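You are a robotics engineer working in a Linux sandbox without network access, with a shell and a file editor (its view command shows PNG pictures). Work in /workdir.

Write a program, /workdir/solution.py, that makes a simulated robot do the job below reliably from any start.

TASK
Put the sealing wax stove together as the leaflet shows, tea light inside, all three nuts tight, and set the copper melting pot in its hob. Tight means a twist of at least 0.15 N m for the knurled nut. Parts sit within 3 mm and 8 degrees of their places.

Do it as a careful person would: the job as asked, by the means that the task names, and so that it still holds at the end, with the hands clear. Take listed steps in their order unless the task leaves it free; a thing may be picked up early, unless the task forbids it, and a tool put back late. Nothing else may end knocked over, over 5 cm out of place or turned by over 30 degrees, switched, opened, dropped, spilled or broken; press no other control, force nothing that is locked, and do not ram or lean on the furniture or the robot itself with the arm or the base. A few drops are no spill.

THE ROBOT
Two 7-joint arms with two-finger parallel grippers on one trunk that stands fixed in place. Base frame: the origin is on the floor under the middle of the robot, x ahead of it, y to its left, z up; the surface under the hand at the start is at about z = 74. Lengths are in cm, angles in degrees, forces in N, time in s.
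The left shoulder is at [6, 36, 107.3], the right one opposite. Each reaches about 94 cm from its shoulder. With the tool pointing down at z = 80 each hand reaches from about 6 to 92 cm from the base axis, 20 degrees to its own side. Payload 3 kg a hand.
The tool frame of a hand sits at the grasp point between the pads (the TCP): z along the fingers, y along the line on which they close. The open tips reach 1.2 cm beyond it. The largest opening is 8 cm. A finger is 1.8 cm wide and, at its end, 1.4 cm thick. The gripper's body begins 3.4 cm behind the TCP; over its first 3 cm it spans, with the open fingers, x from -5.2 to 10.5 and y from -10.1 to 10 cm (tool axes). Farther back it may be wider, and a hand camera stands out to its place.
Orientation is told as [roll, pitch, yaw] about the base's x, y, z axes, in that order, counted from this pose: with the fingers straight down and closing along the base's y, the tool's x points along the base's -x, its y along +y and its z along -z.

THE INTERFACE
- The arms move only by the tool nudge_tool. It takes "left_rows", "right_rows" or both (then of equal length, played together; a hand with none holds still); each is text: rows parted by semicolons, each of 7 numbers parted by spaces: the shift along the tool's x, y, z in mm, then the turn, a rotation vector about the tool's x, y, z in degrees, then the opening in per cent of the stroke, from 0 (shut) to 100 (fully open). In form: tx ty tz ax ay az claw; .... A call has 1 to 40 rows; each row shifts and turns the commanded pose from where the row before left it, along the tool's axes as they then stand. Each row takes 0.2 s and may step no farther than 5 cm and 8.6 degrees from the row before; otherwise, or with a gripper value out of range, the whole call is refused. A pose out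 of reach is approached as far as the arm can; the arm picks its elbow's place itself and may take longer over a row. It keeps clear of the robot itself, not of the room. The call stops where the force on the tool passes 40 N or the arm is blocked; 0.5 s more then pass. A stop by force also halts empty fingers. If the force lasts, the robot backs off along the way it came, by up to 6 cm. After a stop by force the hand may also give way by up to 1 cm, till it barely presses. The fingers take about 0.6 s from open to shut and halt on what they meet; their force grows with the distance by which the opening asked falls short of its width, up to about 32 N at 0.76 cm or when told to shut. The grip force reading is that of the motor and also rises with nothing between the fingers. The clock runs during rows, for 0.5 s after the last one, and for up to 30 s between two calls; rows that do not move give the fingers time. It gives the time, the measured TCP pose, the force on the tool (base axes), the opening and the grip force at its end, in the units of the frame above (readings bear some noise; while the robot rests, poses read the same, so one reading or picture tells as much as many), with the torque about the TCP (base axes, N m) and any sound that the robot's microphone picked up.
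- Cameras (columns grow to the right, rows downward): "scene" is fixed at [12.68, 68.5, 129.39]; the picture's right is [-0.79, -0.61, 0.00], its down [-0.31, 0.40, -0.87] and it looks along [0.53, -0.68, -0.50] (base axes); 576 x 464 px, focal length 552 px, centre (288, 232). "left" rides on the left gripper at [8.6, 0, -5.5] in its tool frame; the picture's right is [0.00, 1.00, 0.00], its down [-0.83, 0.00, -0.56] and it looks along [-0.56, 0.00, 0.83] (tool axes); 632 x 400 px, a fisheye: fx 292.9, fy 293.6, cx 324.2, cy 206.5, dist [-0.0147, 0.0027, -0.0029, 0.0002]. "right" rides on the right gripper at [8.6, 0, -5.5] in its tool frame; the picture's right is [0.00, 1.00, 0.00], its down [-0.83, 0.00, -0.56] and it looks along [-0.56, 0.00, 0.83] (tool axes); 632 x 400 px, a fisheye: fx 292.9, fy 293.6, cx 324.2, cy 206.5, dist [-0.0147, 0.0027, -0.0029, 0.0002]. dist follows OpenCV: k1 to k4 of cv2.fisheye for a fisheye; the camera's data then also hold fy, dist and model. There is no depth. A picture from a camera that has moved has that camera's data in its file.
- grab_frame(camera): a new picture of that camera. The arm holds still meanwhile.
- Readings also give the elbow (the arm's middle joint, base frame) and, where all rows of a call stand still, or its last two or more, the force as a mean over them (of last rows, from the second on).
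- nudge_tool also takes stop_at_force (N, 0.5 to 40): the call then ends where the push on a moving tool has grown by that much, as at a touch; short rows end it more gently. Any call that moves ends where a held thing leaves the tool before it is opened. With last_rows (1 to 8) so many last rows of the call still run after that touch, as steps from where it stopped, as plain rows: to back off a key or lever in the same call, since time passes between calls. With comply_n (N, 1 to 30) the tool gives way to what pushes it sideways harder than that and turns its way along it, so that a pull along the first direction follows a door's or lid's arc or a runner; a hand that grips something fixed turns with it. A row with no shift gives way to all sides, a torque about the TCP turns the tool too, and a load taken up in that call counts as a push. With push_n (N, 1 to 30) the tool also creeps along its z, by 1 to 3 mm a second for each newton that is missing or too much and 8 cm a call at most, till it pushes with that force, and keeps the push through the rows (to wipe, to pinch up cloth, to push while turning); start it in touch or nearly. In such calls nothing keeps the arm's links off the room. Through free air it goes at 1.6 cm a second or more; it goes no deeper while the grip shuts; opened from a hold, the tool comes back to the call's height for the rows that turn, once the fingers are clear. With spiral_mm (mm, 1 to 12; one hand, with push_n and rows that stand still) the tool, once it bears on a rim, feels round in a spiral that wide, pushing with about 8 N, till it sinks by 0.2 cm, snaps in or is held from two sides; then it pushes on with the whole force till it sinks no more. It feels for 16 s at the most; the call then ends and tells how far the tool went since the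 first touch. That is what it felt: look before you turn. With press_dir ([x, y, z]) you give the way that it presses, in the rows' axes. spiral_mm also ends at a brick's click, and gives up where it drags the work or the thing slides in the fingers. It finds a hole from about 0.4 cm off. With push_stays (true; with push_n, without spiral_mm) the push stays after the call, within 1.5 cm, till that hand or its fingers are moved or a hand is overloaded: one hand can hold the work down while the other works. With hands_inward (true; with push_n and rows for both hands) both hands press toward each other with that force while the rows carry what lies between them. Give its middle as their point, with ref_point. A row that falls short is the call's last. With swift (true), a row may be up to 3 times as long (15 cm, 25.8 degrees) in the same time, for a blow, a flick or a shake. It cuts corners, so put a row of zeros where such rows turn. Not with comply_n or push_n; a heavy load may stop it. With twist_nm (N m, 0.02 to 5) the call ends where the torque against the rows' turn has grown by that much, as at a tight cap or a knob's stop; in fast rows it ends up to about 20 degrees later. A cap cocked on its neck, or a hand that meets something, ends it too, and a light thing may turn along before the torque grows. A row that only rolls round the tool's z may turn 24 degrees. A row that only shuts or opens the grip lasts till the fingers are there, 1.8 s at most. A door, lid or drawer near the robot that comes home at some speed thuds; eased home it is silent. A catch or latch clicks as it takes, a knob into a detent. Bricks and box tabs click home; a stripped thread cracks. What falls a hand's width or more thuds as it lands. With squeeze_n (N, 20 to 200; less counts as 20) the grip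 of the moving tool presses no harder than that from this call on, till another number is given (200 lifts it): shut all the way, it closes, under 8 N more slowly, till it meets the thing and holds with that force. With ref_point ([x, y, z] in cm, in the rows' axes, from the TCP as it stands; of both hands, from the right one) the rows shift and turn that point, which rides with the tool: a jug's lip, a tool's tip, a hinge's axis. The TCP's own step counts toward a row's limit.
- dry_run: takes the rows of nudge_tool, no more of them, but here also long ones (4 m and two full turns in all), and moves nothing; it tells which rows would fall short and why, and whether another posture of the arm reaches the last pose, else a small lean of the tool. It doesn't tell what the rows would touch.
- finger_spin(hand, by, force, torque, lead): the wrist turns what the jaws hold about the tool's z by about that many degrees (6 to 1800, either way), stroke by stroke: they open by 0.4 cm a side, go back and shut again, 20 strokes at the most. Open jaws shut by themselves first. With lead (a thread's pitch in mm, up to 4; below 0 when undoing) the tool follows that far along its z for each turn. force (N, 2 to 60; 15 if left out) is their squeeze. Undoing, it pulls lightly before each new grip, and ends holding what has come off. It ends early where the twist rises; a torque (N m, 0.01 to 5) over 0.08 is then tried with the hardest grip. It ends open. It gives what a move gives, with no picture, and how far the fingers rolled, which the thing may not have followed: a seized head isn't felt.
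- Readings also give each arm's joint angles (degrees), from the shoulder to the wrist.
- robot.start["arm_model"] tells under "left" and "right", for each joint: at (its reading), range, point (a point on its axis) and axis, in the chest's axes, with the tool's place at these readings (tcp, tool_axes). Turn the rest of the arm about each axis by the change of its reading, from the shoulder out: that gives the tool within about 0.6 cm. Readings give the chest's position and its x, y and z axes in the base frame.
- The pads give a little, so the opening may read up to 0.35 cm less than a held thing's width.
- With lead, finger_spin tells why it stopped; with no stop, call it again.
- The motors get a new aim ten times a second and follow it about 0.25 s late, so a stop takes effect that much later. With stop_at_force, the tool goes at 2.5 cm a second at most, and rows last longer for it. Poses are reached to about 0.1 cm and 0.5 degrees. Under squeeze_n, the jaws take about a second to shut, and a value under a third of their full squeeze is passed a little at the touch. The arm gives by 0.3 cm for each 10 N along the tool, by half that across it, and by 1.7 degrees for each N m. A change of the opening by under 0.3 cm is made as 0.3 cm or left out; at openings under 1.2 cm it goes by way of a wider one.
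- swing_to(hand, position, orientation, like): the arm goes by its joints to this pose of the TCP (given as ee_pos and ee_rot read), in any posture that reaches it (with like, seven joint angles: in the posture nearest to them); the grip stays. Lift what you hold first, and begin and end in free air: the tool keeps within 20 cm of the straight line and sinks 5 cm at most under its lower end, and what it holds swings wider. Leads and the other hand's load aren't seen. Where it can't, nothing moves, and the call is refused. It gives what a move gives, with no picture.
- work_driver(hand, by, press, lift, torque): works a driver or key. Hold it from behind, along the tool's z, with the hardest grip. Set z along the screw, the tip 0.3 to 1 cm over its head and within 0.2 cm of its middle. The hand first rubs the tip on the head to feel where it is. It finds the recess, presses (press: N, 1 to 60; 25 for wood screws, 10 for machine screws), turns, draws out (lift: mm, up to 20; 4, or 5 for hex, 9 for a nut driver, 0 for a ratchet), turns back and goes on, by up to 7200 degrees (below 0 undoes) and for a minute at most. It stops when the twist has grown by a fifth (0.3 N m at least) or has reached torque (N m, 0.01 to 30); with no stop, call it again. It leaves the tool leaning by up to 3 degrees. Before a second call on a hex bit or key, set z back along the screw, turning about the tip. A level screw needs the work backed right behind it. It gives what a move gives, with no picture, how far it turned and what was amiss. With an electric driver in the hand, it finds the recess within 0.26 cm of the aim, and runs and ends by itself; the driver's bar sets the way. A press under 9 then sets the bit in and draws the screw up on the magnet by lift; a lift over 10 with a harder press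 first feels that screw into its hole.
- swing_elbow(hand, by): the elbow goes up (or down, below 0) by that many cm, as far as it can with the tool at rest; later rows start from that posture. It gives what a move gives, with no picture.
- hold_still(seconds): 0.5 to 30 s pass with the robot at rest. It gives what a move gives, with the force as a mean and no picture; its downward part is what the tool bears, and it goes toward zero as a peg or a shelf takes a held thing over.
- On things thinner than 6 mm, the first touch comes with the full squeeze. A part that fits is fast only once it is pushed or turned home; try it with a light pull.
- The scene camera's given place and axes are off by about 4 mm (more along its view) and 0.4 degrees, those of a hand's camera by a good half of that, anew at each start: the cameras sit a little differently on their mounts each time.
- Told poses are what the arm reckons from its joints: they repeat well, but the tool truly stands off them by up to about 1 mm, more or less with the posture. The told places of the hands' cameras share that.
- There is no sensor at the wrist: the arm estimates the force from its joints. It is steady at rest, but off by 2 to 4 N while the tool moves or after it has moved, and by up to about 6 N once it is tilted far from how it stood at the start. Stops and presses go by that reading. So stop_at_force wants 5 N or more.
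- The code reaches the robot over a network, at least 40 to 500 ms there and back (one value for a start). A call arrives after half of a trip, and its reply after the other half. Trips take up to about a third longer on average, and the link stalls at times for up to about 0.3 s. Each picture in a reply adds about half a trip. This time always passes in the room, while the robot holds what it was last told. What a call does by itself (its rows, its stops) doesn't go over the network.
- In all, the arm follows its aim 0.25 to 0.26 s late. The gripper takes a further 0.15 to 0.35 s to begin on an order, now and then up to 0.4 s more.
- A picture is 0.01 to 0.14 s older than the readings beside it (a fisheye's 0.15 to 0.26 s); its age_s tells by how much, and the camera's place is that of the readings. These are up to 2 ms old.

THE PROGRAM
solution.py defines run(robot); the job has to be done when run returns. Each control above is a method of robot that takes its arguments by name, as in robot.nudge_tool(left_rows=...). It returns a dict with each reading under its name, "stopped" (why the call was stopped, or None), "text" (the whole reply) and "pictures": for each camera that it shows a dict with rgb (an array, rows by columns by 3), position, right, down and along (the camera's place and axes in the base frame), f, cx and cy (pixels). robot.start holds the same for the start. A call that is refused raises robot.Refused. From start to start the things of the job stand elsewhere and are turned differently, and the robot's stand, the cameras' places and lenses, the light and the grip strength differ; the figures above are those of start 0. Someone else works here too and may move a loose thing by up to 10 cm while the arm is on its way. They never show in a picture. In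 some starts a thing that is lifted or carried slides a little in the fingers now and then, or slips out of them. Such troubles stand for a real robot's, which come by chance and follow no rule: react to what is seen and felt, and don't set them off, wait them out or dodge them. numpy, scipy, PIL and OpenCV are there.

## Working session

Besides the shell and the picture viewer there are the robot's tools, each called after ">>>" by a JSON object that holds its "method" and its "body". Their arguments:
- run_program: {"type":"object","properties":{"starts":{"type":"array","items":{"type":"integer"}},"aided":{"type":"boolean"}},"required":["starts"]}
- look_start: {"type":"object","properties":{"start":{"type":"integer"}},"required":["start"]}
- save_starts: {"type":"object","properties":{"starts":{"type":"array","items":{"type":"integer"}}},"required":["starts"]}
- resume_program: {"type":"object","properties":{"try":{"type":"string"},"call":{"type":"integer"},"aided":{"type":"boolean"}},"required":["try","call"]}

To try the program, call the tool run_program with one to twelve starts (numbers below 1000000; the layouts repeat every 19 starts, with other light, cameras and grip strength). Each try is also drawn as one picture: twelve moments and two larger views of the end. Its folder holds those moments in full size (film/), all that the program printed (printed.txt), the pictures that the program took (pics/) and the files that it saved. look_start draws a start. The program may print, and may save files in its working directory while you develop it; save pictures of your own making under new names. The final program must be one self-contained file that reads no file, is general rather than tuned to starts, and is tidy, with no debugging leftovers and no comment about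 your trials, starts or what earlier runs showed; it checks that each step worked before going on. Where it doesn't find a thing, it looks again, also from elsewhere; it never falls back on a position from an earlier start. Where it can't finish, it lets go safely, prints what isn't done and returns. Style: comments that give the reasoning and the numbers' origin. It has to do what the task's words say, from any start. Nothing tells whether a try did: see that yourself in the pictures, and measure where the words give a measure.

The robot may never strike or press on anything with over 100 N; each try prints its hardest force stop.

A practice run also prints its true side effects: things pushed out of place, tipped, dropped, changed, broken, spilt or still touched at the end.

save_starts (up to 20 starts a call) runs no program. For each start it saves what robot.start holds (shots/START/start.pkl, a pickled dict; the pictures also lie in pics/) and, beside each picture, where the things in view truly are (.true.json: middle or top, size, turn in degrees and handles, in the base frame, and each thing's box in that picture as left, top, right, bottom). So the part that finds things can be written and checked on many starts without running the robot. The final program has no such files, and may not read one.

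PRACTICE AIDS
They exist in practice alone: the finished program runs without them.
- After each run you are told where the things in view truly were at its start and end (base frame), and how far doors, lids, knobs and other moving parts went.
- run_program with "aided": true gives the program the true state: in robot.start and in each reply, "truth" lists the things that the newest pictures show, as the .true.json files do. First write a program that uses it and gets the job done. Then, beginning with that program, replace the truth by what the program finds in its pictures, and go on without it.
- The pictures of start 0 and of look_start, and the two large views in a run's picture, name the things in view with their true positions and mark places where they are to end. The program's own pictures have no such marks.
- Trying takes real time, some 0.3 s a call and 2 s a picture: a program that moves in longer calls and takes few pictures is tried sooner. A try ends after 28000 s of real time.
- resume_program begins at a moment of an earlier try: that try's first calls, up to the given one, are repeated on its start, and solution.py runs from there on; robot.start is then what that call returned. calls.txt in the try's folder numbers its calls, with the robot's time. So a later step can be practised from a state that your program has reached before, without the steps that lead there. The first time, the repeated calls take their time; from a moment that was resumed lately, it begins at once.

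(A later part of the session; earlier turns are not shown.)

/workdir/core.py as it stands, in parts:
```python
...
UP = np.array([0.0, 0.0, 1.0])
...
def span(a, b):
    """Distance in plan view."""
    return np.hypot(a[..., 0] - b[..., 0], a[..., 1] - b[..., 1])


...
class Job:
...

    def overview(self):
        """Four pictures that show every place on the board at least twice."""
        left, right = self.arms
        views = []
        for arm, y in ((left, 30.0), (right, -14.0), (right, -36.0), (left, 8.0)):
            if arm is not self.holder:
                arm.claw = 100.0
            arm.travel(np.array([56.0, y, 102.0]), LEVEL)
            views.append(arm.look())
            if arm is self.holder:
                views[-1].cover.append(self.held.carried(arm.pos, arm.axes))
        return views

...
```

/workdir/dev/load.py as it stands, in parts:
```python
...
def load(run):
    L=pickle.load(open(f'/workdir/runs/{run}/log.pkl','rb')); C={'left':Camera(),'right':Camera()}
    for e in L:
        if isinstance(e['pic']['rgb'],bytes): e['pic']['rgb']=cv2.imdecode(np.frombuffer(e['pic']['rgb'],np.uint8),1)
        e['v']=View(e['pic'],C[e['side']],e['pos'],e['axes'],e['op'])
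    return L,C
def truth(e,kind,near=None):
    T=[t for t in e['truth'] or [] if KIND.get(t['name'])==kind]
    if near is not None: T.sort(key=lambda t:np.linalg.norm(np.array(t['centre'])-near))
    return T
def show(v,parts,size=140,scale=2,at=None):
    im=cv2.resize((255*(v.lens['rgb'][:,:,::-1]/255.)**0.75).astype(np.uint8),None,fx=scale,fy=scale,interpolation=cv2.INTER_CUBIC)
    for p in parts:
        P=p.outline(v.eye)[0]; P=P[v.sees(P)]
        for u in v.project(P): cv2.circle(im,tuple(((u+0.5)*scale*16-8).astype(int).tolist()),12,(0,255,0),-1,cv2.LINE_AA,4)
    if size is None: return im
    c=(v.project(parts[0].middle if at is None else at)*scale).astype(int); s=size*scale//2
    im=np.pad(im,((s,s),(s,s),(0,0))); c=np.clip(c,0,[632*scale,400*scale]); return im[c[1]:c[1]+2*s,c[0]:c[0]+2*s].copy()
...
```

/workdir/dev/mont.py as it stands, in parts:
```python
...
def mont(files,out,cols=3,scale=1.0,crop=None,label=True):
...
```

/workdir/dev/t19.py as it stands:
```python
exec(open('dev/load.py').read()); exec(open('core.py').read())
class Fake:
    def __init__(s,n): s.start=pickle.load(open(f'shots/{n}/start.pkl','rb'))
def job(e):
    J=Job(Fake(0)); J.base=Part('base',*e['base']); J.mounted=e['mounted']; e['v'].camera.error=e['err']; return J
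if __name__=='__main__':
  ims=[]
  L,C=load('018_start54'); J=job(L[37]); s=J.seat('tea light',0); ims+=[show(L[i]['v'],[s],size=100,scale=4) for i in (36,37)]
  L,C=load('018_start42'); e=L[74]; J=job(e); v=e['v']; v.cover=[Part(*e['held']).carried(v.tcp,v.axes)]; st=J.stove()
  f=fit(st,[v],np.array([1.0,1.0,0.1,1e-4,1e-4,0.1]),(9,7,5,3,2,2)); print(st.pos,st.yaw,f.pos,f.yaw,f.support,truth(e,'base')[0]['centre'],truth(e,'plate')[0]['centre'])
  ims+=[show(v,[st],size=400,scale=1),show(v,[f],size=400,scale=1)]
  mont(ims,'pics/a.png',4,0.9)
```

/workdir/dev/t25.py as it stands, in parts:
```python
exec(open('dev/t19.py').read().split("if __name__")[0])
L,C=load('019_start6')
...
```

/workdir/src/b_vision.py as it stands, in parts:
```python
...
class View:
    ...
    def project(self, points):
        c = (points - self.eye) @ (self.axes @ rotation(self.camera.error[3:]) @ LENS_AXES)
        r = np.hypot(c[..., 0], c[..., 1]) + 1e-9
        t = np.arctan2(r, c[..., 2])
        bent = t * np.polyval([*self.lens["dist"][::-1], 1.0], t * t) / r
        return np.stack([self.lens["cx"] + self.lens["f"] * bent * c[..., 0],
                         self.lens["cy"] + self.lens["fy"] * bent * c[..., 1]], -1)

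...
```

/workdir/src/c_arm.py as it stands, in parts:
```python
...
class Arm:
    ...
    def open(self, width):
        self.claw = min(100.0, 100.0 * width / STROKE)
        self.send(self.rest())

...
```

>>> {"method": "run_program", "body": {"starts": [2,6,7,13], "aided": true}}

```text
start 2: the program ran to its end; ended at 738 s after 345 calls; force stops 0; side effects: none; picture: runs/020_start2/film.png
truly, at the start (base frame, cm): stove base middle [65.5, 5.6, 79.0], turned 50.0 degrees; tea light middle [71.7, -30.3, 75.7], turned 9.0 degrees; brass pillar middle [57.6, 30.2, 76.3], turned -99.0 degrees; brass pillar middle [81.6, 5.7, 77.2], turned -96.0 degrees; brass pillar middle [68.1, 40.2, 77.2], turned 103.0 degrees; hob plate middle [68.0, 22.0, 76.5], turned -90.0 degrees; copper melting pot middle [78.0, -16.7, 76.2], turned 76.0 degrees; knurled nut middle [82.6, -10.3, 75.6], turned -81.0 degrees; knurled nut middle [81.0, -22.7, 75.6], turned -136.0 degrees; knurled nut middle [67.4, -17.3, 75.6], turned -147.0 degrees
truly, at the end (base frame, cm): stove base middle [65.5, 5.6, 79.0], turned 50.0 degrees; tea light middle [71.8, -29.7, 76.8], turned -1.0 degrees; brass pillar middle [57.6, 30.2, 76.3], turned -99.0 degrees; brass pillar middle [65.9, -8.1, 75.5], turned 79.0 degrees; brass pillar middle [68.1, 40.2, 77.2], turned 103.0 degrees; hob plate middle [80.8, 24.0, 75.1], turned -90.0 degrees; copper melting pot middle [77.0, -13.1, 76.2], turned 61.0 degrees; knurled nut middle [82.6, -10.3, 75.6], turned -81.0 degrees; knurled nut middle [81.0, -22.7, 75.6], turned -136.0 degrees; knurled nut middle [67.8, -17.3, 76.2], turned -134.0 degrees
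mess failed pot the pot is no longer where it was seen
mess failed tea light the tea light is no longer where it was seen
take: no tea light is to be seen
take: no tea light is to be seen
mend failed tea light take
stand up: the tea light is no longer where it was seen
stand up: the pillar cannot be gripped where it lies
mend failed pillar stand up
stand up: the tea light is no longer where it was seen
stand up: the tea light is no longer where it was seen
mend failed nut stand up

start 6: the program ran to its end; ended at 769 s after 353 calls; force stops 0; side effects: none; picture: runs/020_start6/film.png
truly, at the start (base frame, cm): stove base middle [63.5, 8.4, 79.0], turned -92.0 degrees; tea light middle [68.0, -23.9, 75.7], turned -24.0 degrees; brass pillar middle [79.8, 24.1, 77.2], turned -164.0 degrees; brass pillar middle [75.2, 5.0, 77.2], turned -119.0 degrees; brass pillar middle [51.6, 5.4, 76.3], turned -150.0 degrees; hob plate middle [65.0, 26.3, 76.5], turned -92.0 degrees; copper melting pot middle [75.2, -16.5, 76.2], turned -13.0 degrees; knurled nut middle [67.2, -6.5, 75.6], turned 39.0 degrees; knurled nut middle [55.3, -17.5, 75.6], turned 52.0 degrees; knurled nut middle [58.2, -27.3, 75.6], turned 62.0 degrees; stove work board middle [70.3, 8.1, 75.1], turned -92.0 degrees
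truly, at the end (base frame, cm): stove base middle [63.5, 8.4, 79.0], turned -92.0 degrees; tea light middle [67.6, -22.5, 75.7], turned 100.0 degrees; brass pillar middle [82.7, 26.1, 75.5], turned 125.0 degrees; brass pillar middle [77.1, 9.6, 77.2], turned -105.0 degrees; brass pillar middle [60.0, -4.6, 77.2], turned 158.0 degrees; hob plate middle [77.7, 20.6, 75.8], turned -59.0 degrees; copper melting pot middle [74.2, -13.2, 76.2], turned -9.0 degrees; knurled nut middle [69.2, -0.7, 75.6], turned 39.0 degrees; knurled nut middle [55.3, -17.5, 75.6], turned 52.0 degrees; knurled nut middle [58.2, -27.3, 75.6], turned 62.0 degrees; stove work board middle [70.3, 8.1, 75.1], turned -92.0 degrees
mess failed pot the pot is no longer where it was seen
take: no tea light is to be seen
take: no tea light is to be seen
mend failed tea light take
mess failed plate there is no free place for the plate
stand up: the tea light is no longer where it was seen
stand up: there is no free place for the plate
mend failed plate stand up
stand up: there is no free place for the plate
stand up: there is no free place for the plate
mend failed pillar stand up
mess failed nut the nut has been moved
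stand up: the tea light is no longer where it was seen
stand up: the pillar is no longer where it was seen
mend failed nut stand up

start 7: the program ran to its end; ended at 873 s after 375 calls; force stops 0; side effects: none; picture: runs/020_start7/film.png
truly, at the start (base frame, cm): stove base middle [67.2, 4.0, 79.0], turned -90.0 degrees; tea light middle [59.8, -12.7, 75.7], turned 153.0 degrees; brass pillar middle [84.1, 11.9, 77.2], turned 110.0 degrees; brass pillar middle [58.6, 29.4, 76.3], turned 156.0 degrees; brass pillar middle [78.5, 32.5, 77.2], turned -105.0 degrees; hob plate middle [68.0, 22.0, 76.5], turned -90.0 degrees; copper melting pot middle [80.3, -25.2, 76.2], turned 61.0 degrees; knurled nut middle [71.0, -5.8, 75.6], turned 65.0 degrees; knurled nut middle [70.9, -27.9, 75.6], turned -168.0 degrees; knurled nut middle [82.5, -18.9, 75.6], turned 117.0 degrees; stove work board middle [74.0, 4.0, 75.1], turned -90.0 degrees
truly, at the end (base frame, cm): stove base middle [67.2, 4.0, 79.0], turned -90.0 degrees; tea light middle [62.7, -13.0, 75.7], turned 3.0 degrees; brass pillar middle [58.3, 29.7, 80.9], turned 134.0 degrees; brass pillar middle [58.6, 29.4, 76.3], turned 156.0 degrees; brass pillar middle [78.5, 32.5, 77.2], turned -105.0 degrees; hob plate middle [80.6, 22.9, 75.1], turned -90.0 degrees; copper melting pot middle [80.7, -28.0, 76.2], turned 61.0 degrees; knurled nut middle [71.8, -9.4, 75.6], turned 47.0 degrees; knurled nut middle [70.9, -27.9, 75.6], turned -168.0 degrees; knurled nut middle [82.5, -18.9, 75.6], turned 117.0 degrees
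mess failed pot the pot is no longer where it was seen
mess failed pillar there is no free place for the pillar
take: the fingers met something on their way down to the pillar
take: no good view of the part is within reach
mend failed pillar take
stand up: the tea light is no longer where it was seen
stand up: the pillar is no longer where it was seen
mend failed nut stand up

start 13: the program ran to its end; ended at 598 s after 298 calls; force stops 0; side effects: stove hob is still touched; picture: runs/020_start13/film.png
truly, at the start (base frame, cm): stove base middle [60.1, -0.8, 79.0], turned -30.0 degrees; tea light middle [59.0, -29.5, 75.7], turned -137.0 degrees; brass pillar middle [76.9, 18.4, 77.2], turned -31.0 degrees; brass pillar middle [71.8, 26.8, 77.2], turned 29.0 degrees; brass pillar middle [58.4, 33.4, 77.2], turned 4.0 degrees; hob plate middle [62.8, 20.0, 76.5], turned -89.0 degrees; copper melting pot middle [74.6, -30.1, 76.2], turned -49.0 degrees; knurled nut middle [72.7, -9.0, 75.6], turned 53.0 degrees; knurled nut middle [73.1, -17.1, 75.6], turned 12.0 degrees; knurled nut middle [67.5, -29.9, 75.6], turned -99.0 degrees; stove work board middle [69.1, 2.1, 75.1], turned -89.0 degrees
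truly, at the end (base frame, cm): stove base middle [61.4, 0.0, 79.0], turned -29.0 degrees; tea light middle [59.9, -28.9, 76.8], turned -61.0 degrees; brass pillar middle [78.6, 14.7, 75.5], turned 37.0 degrees; brass pillar middle [71.8, 26.8, 77.2], turned 29.0 degrees; brass pillar middle [58.4, 33.4, 77.2], turned 4.0 degrees; hob plate middle [75.1, 12.7, 87.6], turned -116.0 degrees; copper melting pot middle [73.0, -27.4, 76.2], turned -3.0 degrees; knurled nut middle [72.7, -9.0, 75.6], turned 53.0 degrees; knurled nut middle [73.1, -17.1, 75.6], turned 12.0 degrees; knurled nut middle [67.5, -29.9, 75.6], turned -99.0 degrees; stove leaflet middle [98.1, 16.0, 87.3], turned -94.0 degrees; stove work board middle [69.1, 2.1, 75.1], turned -89.0 degrees
mend failed pillar the part slipped out of the fingers
mess failed pot the pot is no longer where it was seen
stand up: the pillar cannot be gripped where it lies
stand up: the pillar cannot be gripped where it lies
mend failed pot stand up
mess failed tea light the tea light is no longer where it was seen
stand up: the pillar cannot be gripped where it lies
stand up: the tea light is no longer where it was seen
mend failed tea light stand up
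mess failed plate there is no free place for the plate
stand up: the pillar is no longer where it was seen
stand up: there is no free place for the plate
mend failed plate stand up
, in _run
    try: _mess(job,kind,goes)
         ~~~~~^^^^^^^^^^^^^^^
  File "solution.py", line 1548, in _mess
    g=job.choose_grasp(arm,part,(0,-8,-16)); job.pick(arm,part,g)
                                             ~~~~~~~~^^^^^^^^^^^^
  File "solution.py", line 1492, in g
    if before: before(s,*a,**k)
               ~~~~~~^^^^^^^^^^
  File "solution.py", line 1511, in <lambda>
    _wrap('pick',lambda s,r,a,p,g:_p(' picked, hover support %.2f'%_SUP[0]),before=lambda s,a,p,g:_p(' pick',p.kind,g.tcp,g.rpy))
                                                                                                                    ^^^^^
AttributeError: 'NoneType' object has no attribute 'tcp'
```

```bash
cd /workdir; for s in 2 6; do echo; echo START $s; sed -n '/#### mess pillar/,/#### mess plate/p' runs/020_start$s/trace.txt | grep -v -e elbow -e STOP -e '  site' -e 'feel' | sed 's/\[(array.*//' | cut -c1-200 | head -64; done
```

```text
START 2
  82.0 #### mess pillar 1 call 43
  91.0  examine left pillar [81.65  5.68 74.9 ] err [ 0.05 -0.02  0.  ] tilt 0/0
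  91.0  pick pillar [81.61  5.7  78.7 ] [  0  -8 330]
 100.2  picked, hover support 0.95
 114.7  stood at [77.71 10.82 80.96]
 114.7 #### mend pillar call 62
 126.3 survey pla(68,22|0.84) tea(72,-30|0.95) pot(78,-17|0.90) nut(67,-17|0.90) pil(58,30|0.83) nut(82,-10|0.77) nut(81,-23|0.76) pil(68,40|0.75) pil(76,8|0.76 t84)
 126.3 truth [('brass pillar', [57.6, 30.2, 76.3], 0), ('brass pillar', [77.4, 10.4, 75.5], 90), ('brass pillar', [68.1, 40.2, 77.2], 0)]
 126.3 == stand up call 70
 150.4  examine left pillar [76.25  8.36 75.66] err [-0.   -0.05  0.13] tilt 91/90
 150.4  pick pillar [78.13 11.61 76.48] [  0.   -16.   239.94]
 163.0  picked, hover support 0.93
 170.8  watch pic 28 op 1.22 SLIDE [ 0.2   0.01 -0.11] err [-0.2 -0.1  0.3] tilt 2/179
 177.0  stood at [64.25 -8.26 81.31]
 189.9 survey pla(68,22|0.78) tea(72,-30|0.94) pot(78,-17|0.86) nut(67,-17|0.86) nut(81,-23|0.87 t9) pil(65,-8|0.81) nut(82,-10|0.76) pil(58,30|0.78) pil(68,40|0.75)
 189.9 == stand up call 98
 217.2  examine right nut [ 81.02 -22.66  74.9 ] err [0.02 0.04 0.  ] tilt 0/0
 225.8 survey pla(68,22|0.85) tea(72,-30|0.96) pot(78,-17|0.88) nut(67,-17|0.92) pil(65,-8|0.90) nut(81,-23|0.80) nut(82,-10|0.77) pil(58,30|0.82) pil(68,40|0.74)
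 225.8 == take call 111
 251.4  examine right pillar [65.06 -8.03 74.9 ] err [-0.04 -0.03  0.  ] tilt 0/180
 251.4  pick pillar [65.06 -8.03 78.7 ] [ 0  0 45]
 260.4  picked, hover support 0.92
 264.8  watch pic 42 op 1.39  err [-0.   -0.    0.03] tilt 0/179
 270.9  stood at [64.77 -8.15 81.18]
 270.9 #### mess pot 2 call 131
 276.3  examine right pot [ 78.02 -16.68  74.9 ] err [ 0.02  0.02 -0.  ] tilt 0/0
 276.3  pick pot [ 77.93 -16.33  76.93] [  0  48 105]
 291.0  picked, hover support 0.86
 300.7  stood at [ 77.83 -17.35  79.9 ]
 307.3 !! MISHAP in examine the pot is no longer where it was seen pic 47 call 151 
 307.3 #### mend pot call 151
 315.7 survey pla(68,22|0.80) tea(72,-30|0.96) pot(77,-13|0.87) pil(65,-8|0.90) nut(67,-17|0.88) nut(82,-10|0.82) nut(81,-23|0.81) pil(58,30|0.75) pil(68,40|0.74)
 315.7 truth [('copper melting pot', [77.6, -13.3, 76.2], 0)]
 315.7 == take call 159
 337.5  examine right pot [ 77.58 -13.31  74.9 ] err [-0.02 -0.01  0.  ] tilt 0/0
 337.5  pick pot [ 77.58 -13.31  77.4 ] [ 0  0 15]
 347.9  picked, hover support 0.90
 351.9  watch pic 55 op 4.05  err [0.02 0.04 0.05] tilt 0/0
 358.5  stood at [ 76.93 -13.16  79.59]
 358.5 #### mess tea light 2 call 179
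 364.5  examine right tea light [ 71.71 -30.29  74.9 ] err [0.01 0.01 0.  ] tilt 0/0
 364.5  pick tea light [ 71.97 -29.33  76.56] [ 0 48 75]
 375.8  picked, hover support 0.94
 385.1  stood at [ 71.86 -29.75  80.59]
 391.1 !! MISHAP in examine the tea light is no longer where it was seen pic 60 call 197 
 391.1 #### mend tea light call 197
 399.6 survey pla(68,22|0.79) pot(77,-13|0.86) nut(67,-17|0.82) pil(65,-8|0.82) pil(58,30|0.88) nut(81,-23|0.75) nut(82,-10|0.69) pil(68,40|0.80)
 399.6 truth [('tea light', [71.8, -29.7, 76.8], 90)]
 399.6 == take call 205
 399.6 !! MISHAP in take no tea light is to be seen pic 64 call 205 
 423.1 survey pla(68,22|0.78) pot(77,-13|0.89) nut(67,-17|0.84) pil(65,-8|0.85) nut(81,-23|0.78) pil(58,30|0.78) nut(83,-10|0.69) pil(68,40|0.77)
 423.1 !! MISHAP in take no tea light is to be seen pic 68 call 213 
 423.1 #### mess plate 1 call 213
 524.5 #### mess pillar 1 call 258
 533.6  examine right pillar [64.87 -8.1  74.9 ] err [-0.03 -0.    0.  ] tilt 0/180
 533.6  pick pillar [64.87 -8.1  78.7 ] [ 0  0 45]
 542.7  picked, hover support 0.91
 553.1  stood at [65.11 -8.15 80.86]
 553.1 #### mend pillar call 275
 561.7 survey pla(81,24|0.78) tea(86,26|0.57 t23) pot(77,-13|0.73) pil(58,30|0.88) pil(68,-9|0.78 t88) nut(82,-10|0.68) nut(67,-17|0.73) nut(81,-23|0.64) pil(68,40|0.80)
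 561.7 truth [('brass pillar', [57.6, 30.2, 76.3], 0), ('brass pillar', [65.9, -8.1, 75.5], 90), ('brass pillar', [68.1, 40.2, 77.2], 0)]
 561.7 == stand up call 283
 589.5 !! MISHAP in examine the tea light is no longer where it was seen pic 88 call 287 
 600.1 survey pla(81,24|0.65) pot(77,-13|0.86) nut(67,-17|0.82) pil(63,-8|0.78 t90) nut(82,-10|0.71) nut(81,-23|0.71) pil(57,30|0.68) pil(68,40|0.68)

START 6
  50.0 #### mess pillar 1 call 37
  82.2  examine left pillar [51.72  5.44 74.  ] err [0.12 0.04 0.  ] tilt 0/0
  82.2  pick pillar [51.72  5.44 77.8 ] [  0   0 330]
  93.0  picked, hover support 0.87
 105.9  stood at [59.6  -4.7  80.87]
 105.9 #### mend pillar call 57
 116.7 survey pla(65,26|0.87) tea(68,-24|0.92) pot(75,-17|0.93) nut(58,-27|0.92) nut(55,-18|0.88) nut(67,-7|0.90) pil(60,-8|0.84 t90) pil(75,5|0.79) pil(80,24|0.73)
 116.7 truth [('brass pillar', [79.8, 24.1, 77.2], 0), ('brass pillar', [75.2, 5.0, 77.2], 0), ('brass pillar', [59.3, -5.4, 75.5], 90)]
 116.7 == stand up call 65
 145.4  examine right pillar [59.57 -7.76 75.61] err [-0.03 -0.08  0.08] tilt 91/90
 145.4  pick pillar [59.48 -7.09 76.55] [  0.   -24.    97.42]
 156.4  picked, hover support 0.94
 164.0  watch pic 26 op 1.23 SLIDE [ 0.34  0.01 -0.37] err [-0.36 -0.03  0.45] tilt 1/0
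 170.4  stood at [58.95 -5.47 81.35]
 182.7 survey pla(65,26|0.86) tea(68,-24|0.88) pot(75,-17|0.89) nut(58,-28|0.87) nut(67,-7|0.83) nut(55,-18|0.76) pil(60,-6|0.59) pil(75,5|0.77) pil(80,24|0.72)
 182.7 == take call 93
 209.2  examine left pillar [75.27  5.09 74.9 ] err [0.07 0.09 0.  ] tilt 0/0
 209.2  pick pillar [75.27  5.09 78.7 ] [  0   0 300]
 217.9  picked, hover support 0.95
 222.9  watch pic 34 op 1.35  err [0.09 0.07 0.01] tilt 0/0
 229.7  stood at [77.12  9.68 81.28]
 229.7 #### mess pot 2 call 112
 239.1  examine right pot [ 75.19 -16.55  74.9 ] err [-0.01 -0.05  0.  ] tilt 0/0
 239.1  pick pot [ 75.09 -16.19  76.93] [  0  48 105]
 250.5  picked, hover support 0.93
 262.6  stood at [ 75.16 -16.47  79.89]
 268.9 !! MISHAP in examine the pot is no longer where it was seen pic 39 call 135 
 268.9 #### mend pot call 135
 278.1 survey pla(65,26|0.90) tea(68,-24|0.94) pot(74,-13|0.94) nut(55,-18|0.91) nut(58,-27|0.92) nut(67,-7|0.90) pil(60,-6|0.79) pil(77,10|0.77) pil(80,24|0.74)
 278.1 truth [('copper melting pot', [74.1, -13.4, 76.2], 0)]
 278.1 == take call 143
 302.8  examine right pot [ 74.13 -13.41  74.9 ] err [ 0.03 -0.01  0.  ] tilt 0/0
 302.8  pick pot [ 74.13 -13.41  77.4 ] [ 0  0 15]
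 314.2  picked, hover support 0.90
 317.8  watch pic 47 op 4.10  err [ 0.02 -0.05  0.02] tilt 0/0
 324.8  stood at [ 74.21 -13.18  79.91]
 324.8 #### mess tea light 2 call 163
 330.9  examine right tea light [ 67.91 -24.    74.9 ] err [-0.09 -0.1  -0.  ] tilt 0/0
 330.9  pick tea light [ 68.61 -24.7   76.56] [  0  48 315]
 342.6  picked, hover support 0.94
 354.9  stood at [ 67.43 -23.55  80.61]
 360.6  examine right tea light [ 68.49 -23.97  76.56] err [ 0.25 -0.19 -0.25] tilt 91/90
 360.6  pick tea light [ 68.72 -24.23  77.12] [  0.    48.   -47.36]
 371.6  picked, hover support 0.93
 383.3  stood at [ 67.67 -22.8   79.51]
 383.3 #### mend tea light call 197
 392.6 survey pla(65,26|0.89) pot(74,-13|0.94) nut(67,-7|0.95) nut(55,-18|0.91) nut(58,-27|0.93) pil(60,-6|0.87) pil(77,10|0.78) pil(80,24|0.73)
 392.6 truth [('tea light', [67.6, -22.5, 75.7], 180)]
 392.6 == take call 205
 392.6 !! MISHAP in take no tea light is to be seen pic 57 call 205 
 419.7 survey pla(65,26|0.89) pot(74,-13|0.90) nut(58,-27|0.93) nut(55,-18|0.88) nut(67,-7|0.90) pil(60,-6|0.80) pil(77,10|0.75) pil(80,24|0.69)
 419.7 !! MISHAP in take no tea light is to be seen pic 61 call 213 
 419.7 #### mess plate 1 call 213
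 501.6 #### mess pillar 1 call 245
 525.6  examine right pillar [59.85 -5.6  74.9 ] err [ 0.05 -0.1   0.  ] tilt 0/0
 525.6  pick pillar [59.85 -5.6  78.7 ] [ 0  0 30]
 535.5  picked, hover support 0.94
 546.5  stood at [59.72 -5.5  80.97]
 546.5 #### mend pillar call 263
 546.5   #264 ['heard: thud']
 557.6 survey pla(57,29|0.85 t12) pot(74,-13|0.78) nut(58,-27|0.91) nut(55,-18|0.81) nut(67,-7|0.82) pil(59,-7|0.75 t90) pil(77,10|0.76) pil(80,24|0.76)
 557.6 truth [('brass pillar', [79.8, 24.1, 77.2], 0), ('brass pillar', [77.1, 9.6, 77.2], 0), ('brass pillar', [60.0, -4.9, 75.5], 90)]
 557.6 == stand up call 271
 585.5  examine left plate [57.04 28.94 75.34] err [0.1  0.03 0.04] tilt 13/13 dyaw 1.4
```

```bash
cd /workdir && cat > dev/t27.py <<'EOF'
exec(open('dev/t19.py').read().split("if __name__")[0])
ims=[]
for run,ii in (('020_start2',(59,60,62,63)),('020_start6',(51,52,55,56)),('020_start7',None)):
    L,C=load(run)
    for e in L: e['v'].camera.error=e['err']
    if ii is None: ii=[i for i,e in enumerate(L) if e['tag'] in('examine','overview') and any(t['tilt']>170 for t in truth(e,'tea light')) and span(e['pos'],np.array([62,-13,0]))<14][:4]
    for i in ii:
        e=L[i]; T=truth(e,'tea light')[0]; c=np.array(T['centre']); v=e['v']
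        ims.append(show(v,[],size=100,scale=3,at=c)); uv=v.project(c+.8*UP).astype(int); col=v.image[uv[1]-2:uv[1]+3,uv[0]-2:uv[0]+3].mean((0,1)); print(run,i,e['tag'],T['tilt'],col[0].round(2),col[1:]/col[0])
mont(ims,'pics/a.png',4,0.9)
EOF
python dev/t27.py; for s in 7 13; do echo; echo START $s; sed -n '/#### mess pillar/,/#### mess plate/p' runs/020_start$s/trace.txt | grep -v -e elbow -e STOP -e '  site' -e 'feel' -e picked -e '==' | sed 's/\[(array.*//' | cut -c1-170 | grep -v -e ' pot ' | head -34; done
```

```text
020_start2 59 examine 90 1.47 [1.17 1.59]
020_start2 60 examine 90 0.79 [1.16 1.54]
020_start2 62 overview 90 0.82 [1.15 1.5 ]
020_start2 63 overview 90 1.17 [1.16 1.55]
020_start6 51 examine 90 0.9 [1.11 1.39]
020_start6 52 examine 90 0.79 [1.16 1.53]
020_start6 55 overview 180 0.57 [1.08 1.34]
020_start6 56 overview 180 0.72 [1.1  1.37]
020_start7 57 overview 180 0.53 [1.09 1.38]
020_start7 60 examine 180 0.55 [1.1  1.39]
020_start7 61 examine 180 1.28 [1.17 1.57]
020_start7 68 overview 180 0.57 [1.1  1.38]

START 7
  90.7 #### mess pillar 1 call 45
 101.3  examine left pillar [84.12 11.97 74.9 ] err [0.02 0.07 0.  ] tilt 0/0
 101.3  pick pillar [84.08 11.98 78.7 ] [  0  -8 345]
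 129.4  stood at [78.63 13.81 80.92]
 129.4 #### mend pillar call 64
 142.5 survey pla(68,22|0.83) tea(60,-13|0.93) pot(80,-25|0.91) nut(71,-6|0.94) nut(71,-28|0.84) pil(59,29|0.82) nut(82,-19|0.69) pil(78,33|0.85) pil(79,11|0.79 t99)
 142.5 truth [('brass pillar', [79.0, 13.1, 75.5], 90), ('brass pillar', [58.6, 29.4, 76.3], 0), ('brass pillar', [78.5, 32.5, 77.2], 0)]
 167.9  examine left pillar [79.12 10.82 75.54] err [-0.05  0.01  0.05] tilt 90/90
 167.9  pick pillar [78.82 14.75 76.55] [  0.   -24.   274.39]
 191.6  watch pic 28 op 1.22 SLIDE [ 0.21  0.   -0.16] err [0.07 0.15 0.26] tilt 2/180
 199.2  stood at [78.81 14.93 81.34]
 212.2 survey pla(68,22|0.82) tea(60,-13|0.96) pot(80,-25|0.92) nut(71,-6|0.95) nut(71,-28|0.86) pil(59,29|0.81) nut(82,-19|0.72) pil(78,33|0.85) pil(78,14|0.82)
 233.7  examine left pillar [78.59 14.02 74.9 ] err [-0.01  0.02  0.  ] tilt 0/180
 233.7  pick pillar [78.59 14.02 78.7 ] [  0   0 330]
 250.5  watch pic 36 op 1.40  err [ 0.06  0.05 -0.02] tilt 0/180
 258.9  stood at [78.67 14.01 80.99]
 298.7  stood at [ 80.62 -24.63  79.88]
 318.5 survey pla(68,22|0.82) tea(60,-13|0.94) pot(80,-28|0.90) nut(71,-6|0.92) nut(71,-28|0.81) pil(59,29|0.82) nut(82,-19|0.69) pil(79,14|0.81) pil(78,33|0.83)
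 318.5 truth [('copper melting pot', [80.6, -28.2, 76.2], 0)]
 358.6  watch pic 49 op 4.14  err [ 0.04  0.06 -0.02] tilt 0/0
 367.2  stood at [ 80.6  -27.97  79.58]
 367.2 #### mess tea light 2 call 167
 374.3  examine right tea light [ 59.8  -12.65  74.9 ] err [-0.    0.05 -0.  ] tilt 0/0
 374.3  pick tea light [ 60.75 -12.9   76.56] [  0  48 345]
 403.4  stood at [ 62.05 -12.91  80.55]
 409.7  examine right tea light [ 62.71 -13.33  76.76] err [ 0.05 -0.   -0.06] tilt 92/90
 409.7  pick tea light [ 63.04 -13.43  77.32] [  0.    48.   -16.66]
 438.4  stood at [ 62.49 -12.95  79.99]
 438.4 #### mend tea light call 203
 449.8 survey pla(68,22|0.84) tea(62,-13|0.68) pot(81,-28|0.94) nut(71,-6|0.96) pil(59,29|0.82) nut(82,-19|0.69) nut(71,-28|0.77) pil(79,14|0.82) pil(78,33|0.83)
 449.8 truth [('tea light', [62.4, -13.0, 75.7], 180)]
 476.0  examine right tea light [ 62.42 -12.89  74.9 ] err [ 0.02  0.11 -0.  ] tilt 0/180
 476.0  pick tea light [ 62.33 -12.92  77.  ] [ 0 -6 15]
 493.4  watch pic 63 op 3.64  err [0.04 0.02 0.07] tilt 0/180

START 13
 137.7 #### mess pillar 1 call 88
 150.6  examine left pillar [76.91 18.44 74.9 ] err [0.01 0.04 0.  ] tilt 0/0
 150.6  pick pillar [76.91 18.44 78.7 ] [  0   0 345]
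 170.7  stood at [76.56 18.08 80.92]
 170.7 #### mend pillar call 106
 181.6 survey pla(63,20|0.71) tea(59,-29|0.93) pot(74,-30|0.81) nut(72,-9|0.83) nut(73,-17|0.76) nut(67,-30|0.70) pil(72,27|0.70) pil(58,33|0.70) pil(76,15|0.76 t88)
 181.6 truth [('brass pillar', [76.6, 17.4, 75.5], 90), ('brass pillar', [71.8, 26.8, 77.2], 0), ('brass pillar', [58.4, 33.4, 77.2], 0)]
 206.4  examine left pillar [76.57 15.18 75.58] err [-0.03  0.07  0.15] tilt 88/90
 206.4  pick pillar [76.56 19.06 76.55] [  0.  -24.  270.1]
 221.9  watch pic 42 op 1.23  err [-0.01 -0.09  0.11] tilt 0/178
 229.5  stood at [76.47 16.47 81.46]
 241.0 survey pla(63,20|0.82) tea(59,-29|0.86) pot(74,-30|0.81) nut(72,-9|0.81) nut(73,-17|0.78) pil(72,27|0.79) nut(67,-30|0.71) pil(58,33|0.74) pil(76,17|0.75)
 264.6  examine left pillar [76.68 17.29 74.9 ] err [-0.02  0.09  0.  ] tilt 0/180
 264.6  pick pillar [76.68 17.29 78.7 ] [  0   0 345]
 275.4 !! MISHAP in send the part slipped out of the fingers pic 49 call 152 
 307.0  stood at [ 74.41 -30.13  79.95]
 322.3 survey pla(63,20|0.69) tea(59,-30|0.88) pot(73,-27|0.90) nut(72,-9|0.88) nut(73,-17|0.85) nut(67,-30|0.80) pil(58,33|0.70) pil(72,27|0.74) pil(77,16|0.79 t91)
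 322.3 truth [('copper melting pot', [73.0, -27.4, 76.2], 0)]
 343.4  examine left pillar [79.99 12.88 75.61] err [0.03 0.03 0.11] tilt 90/90
 343.4 !! MISHAP in shift the pillar cannot be gripped where it lies pic 60 call 187 
 355.1 survey pla(63,20|0.80) tea(59,-29|0.90) pot(73,-27|0.81) nut(72,-9|0.85) nut(73,-17|0.77) nut(67,-30|0.73) pil(72,27|0.73) pil(58,33|0.69) pil(77,16|0.87 t90)
 378.6  examine left pillar [80.   12.87 75.64] err [0.03 0.02 0.13] tilt 90/90
 378.6 !! MISHAP in shift the pillar cannot be gripped where it lies pic 66 call 200 
 378.6 #### mess tea light 2 call 200
 388.0  examine right tea light [ 59.03 -29.47  74.9 ] err [ 0.03 -0.07  0.  ] tilt 0/0
 388.0  pick tea light [ 58.64 -29.47  76.55] [  0 -24   0]
 411.4  stood at [ 59.96 -28.69  80.03]
 417.4 !! MISHAP in examine the tea light is no longer where it was seen pic 71 call 224 
 417.4 #### mend tea light call 224
 425.8 survey pla(63,20|0.81) pot(73,-27|0.88) nut(72,-9|0.87) nut(73,-17|0.85) pil(72,27|0.76) nut(67,-30|0.73) pil(58,33|0.67) pil(80,13|0.85 t90)
 425.8 truth [('tea light', [59.9, -28.9, 76.8], 90)]
 449.9  examine left pillar [80.01 12.83 75.54] err [ 0.06 -0.01  0.01] tilt 91/90
 449.9 !! MISHAP in shift the pillar cannot be gripped where it lies pic 77 call 236 
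 461.0 survey pla(63,20|0.84) tea(87,-2|0.52 t78) pot(73,-27|0.82) nut(72,-9|0.83) nut(73,-17|0.81) pil(72,27|0.76) pil(58,33|0.78) nut(67,-30|0.70) pil(80,13|0.86 t88)
```

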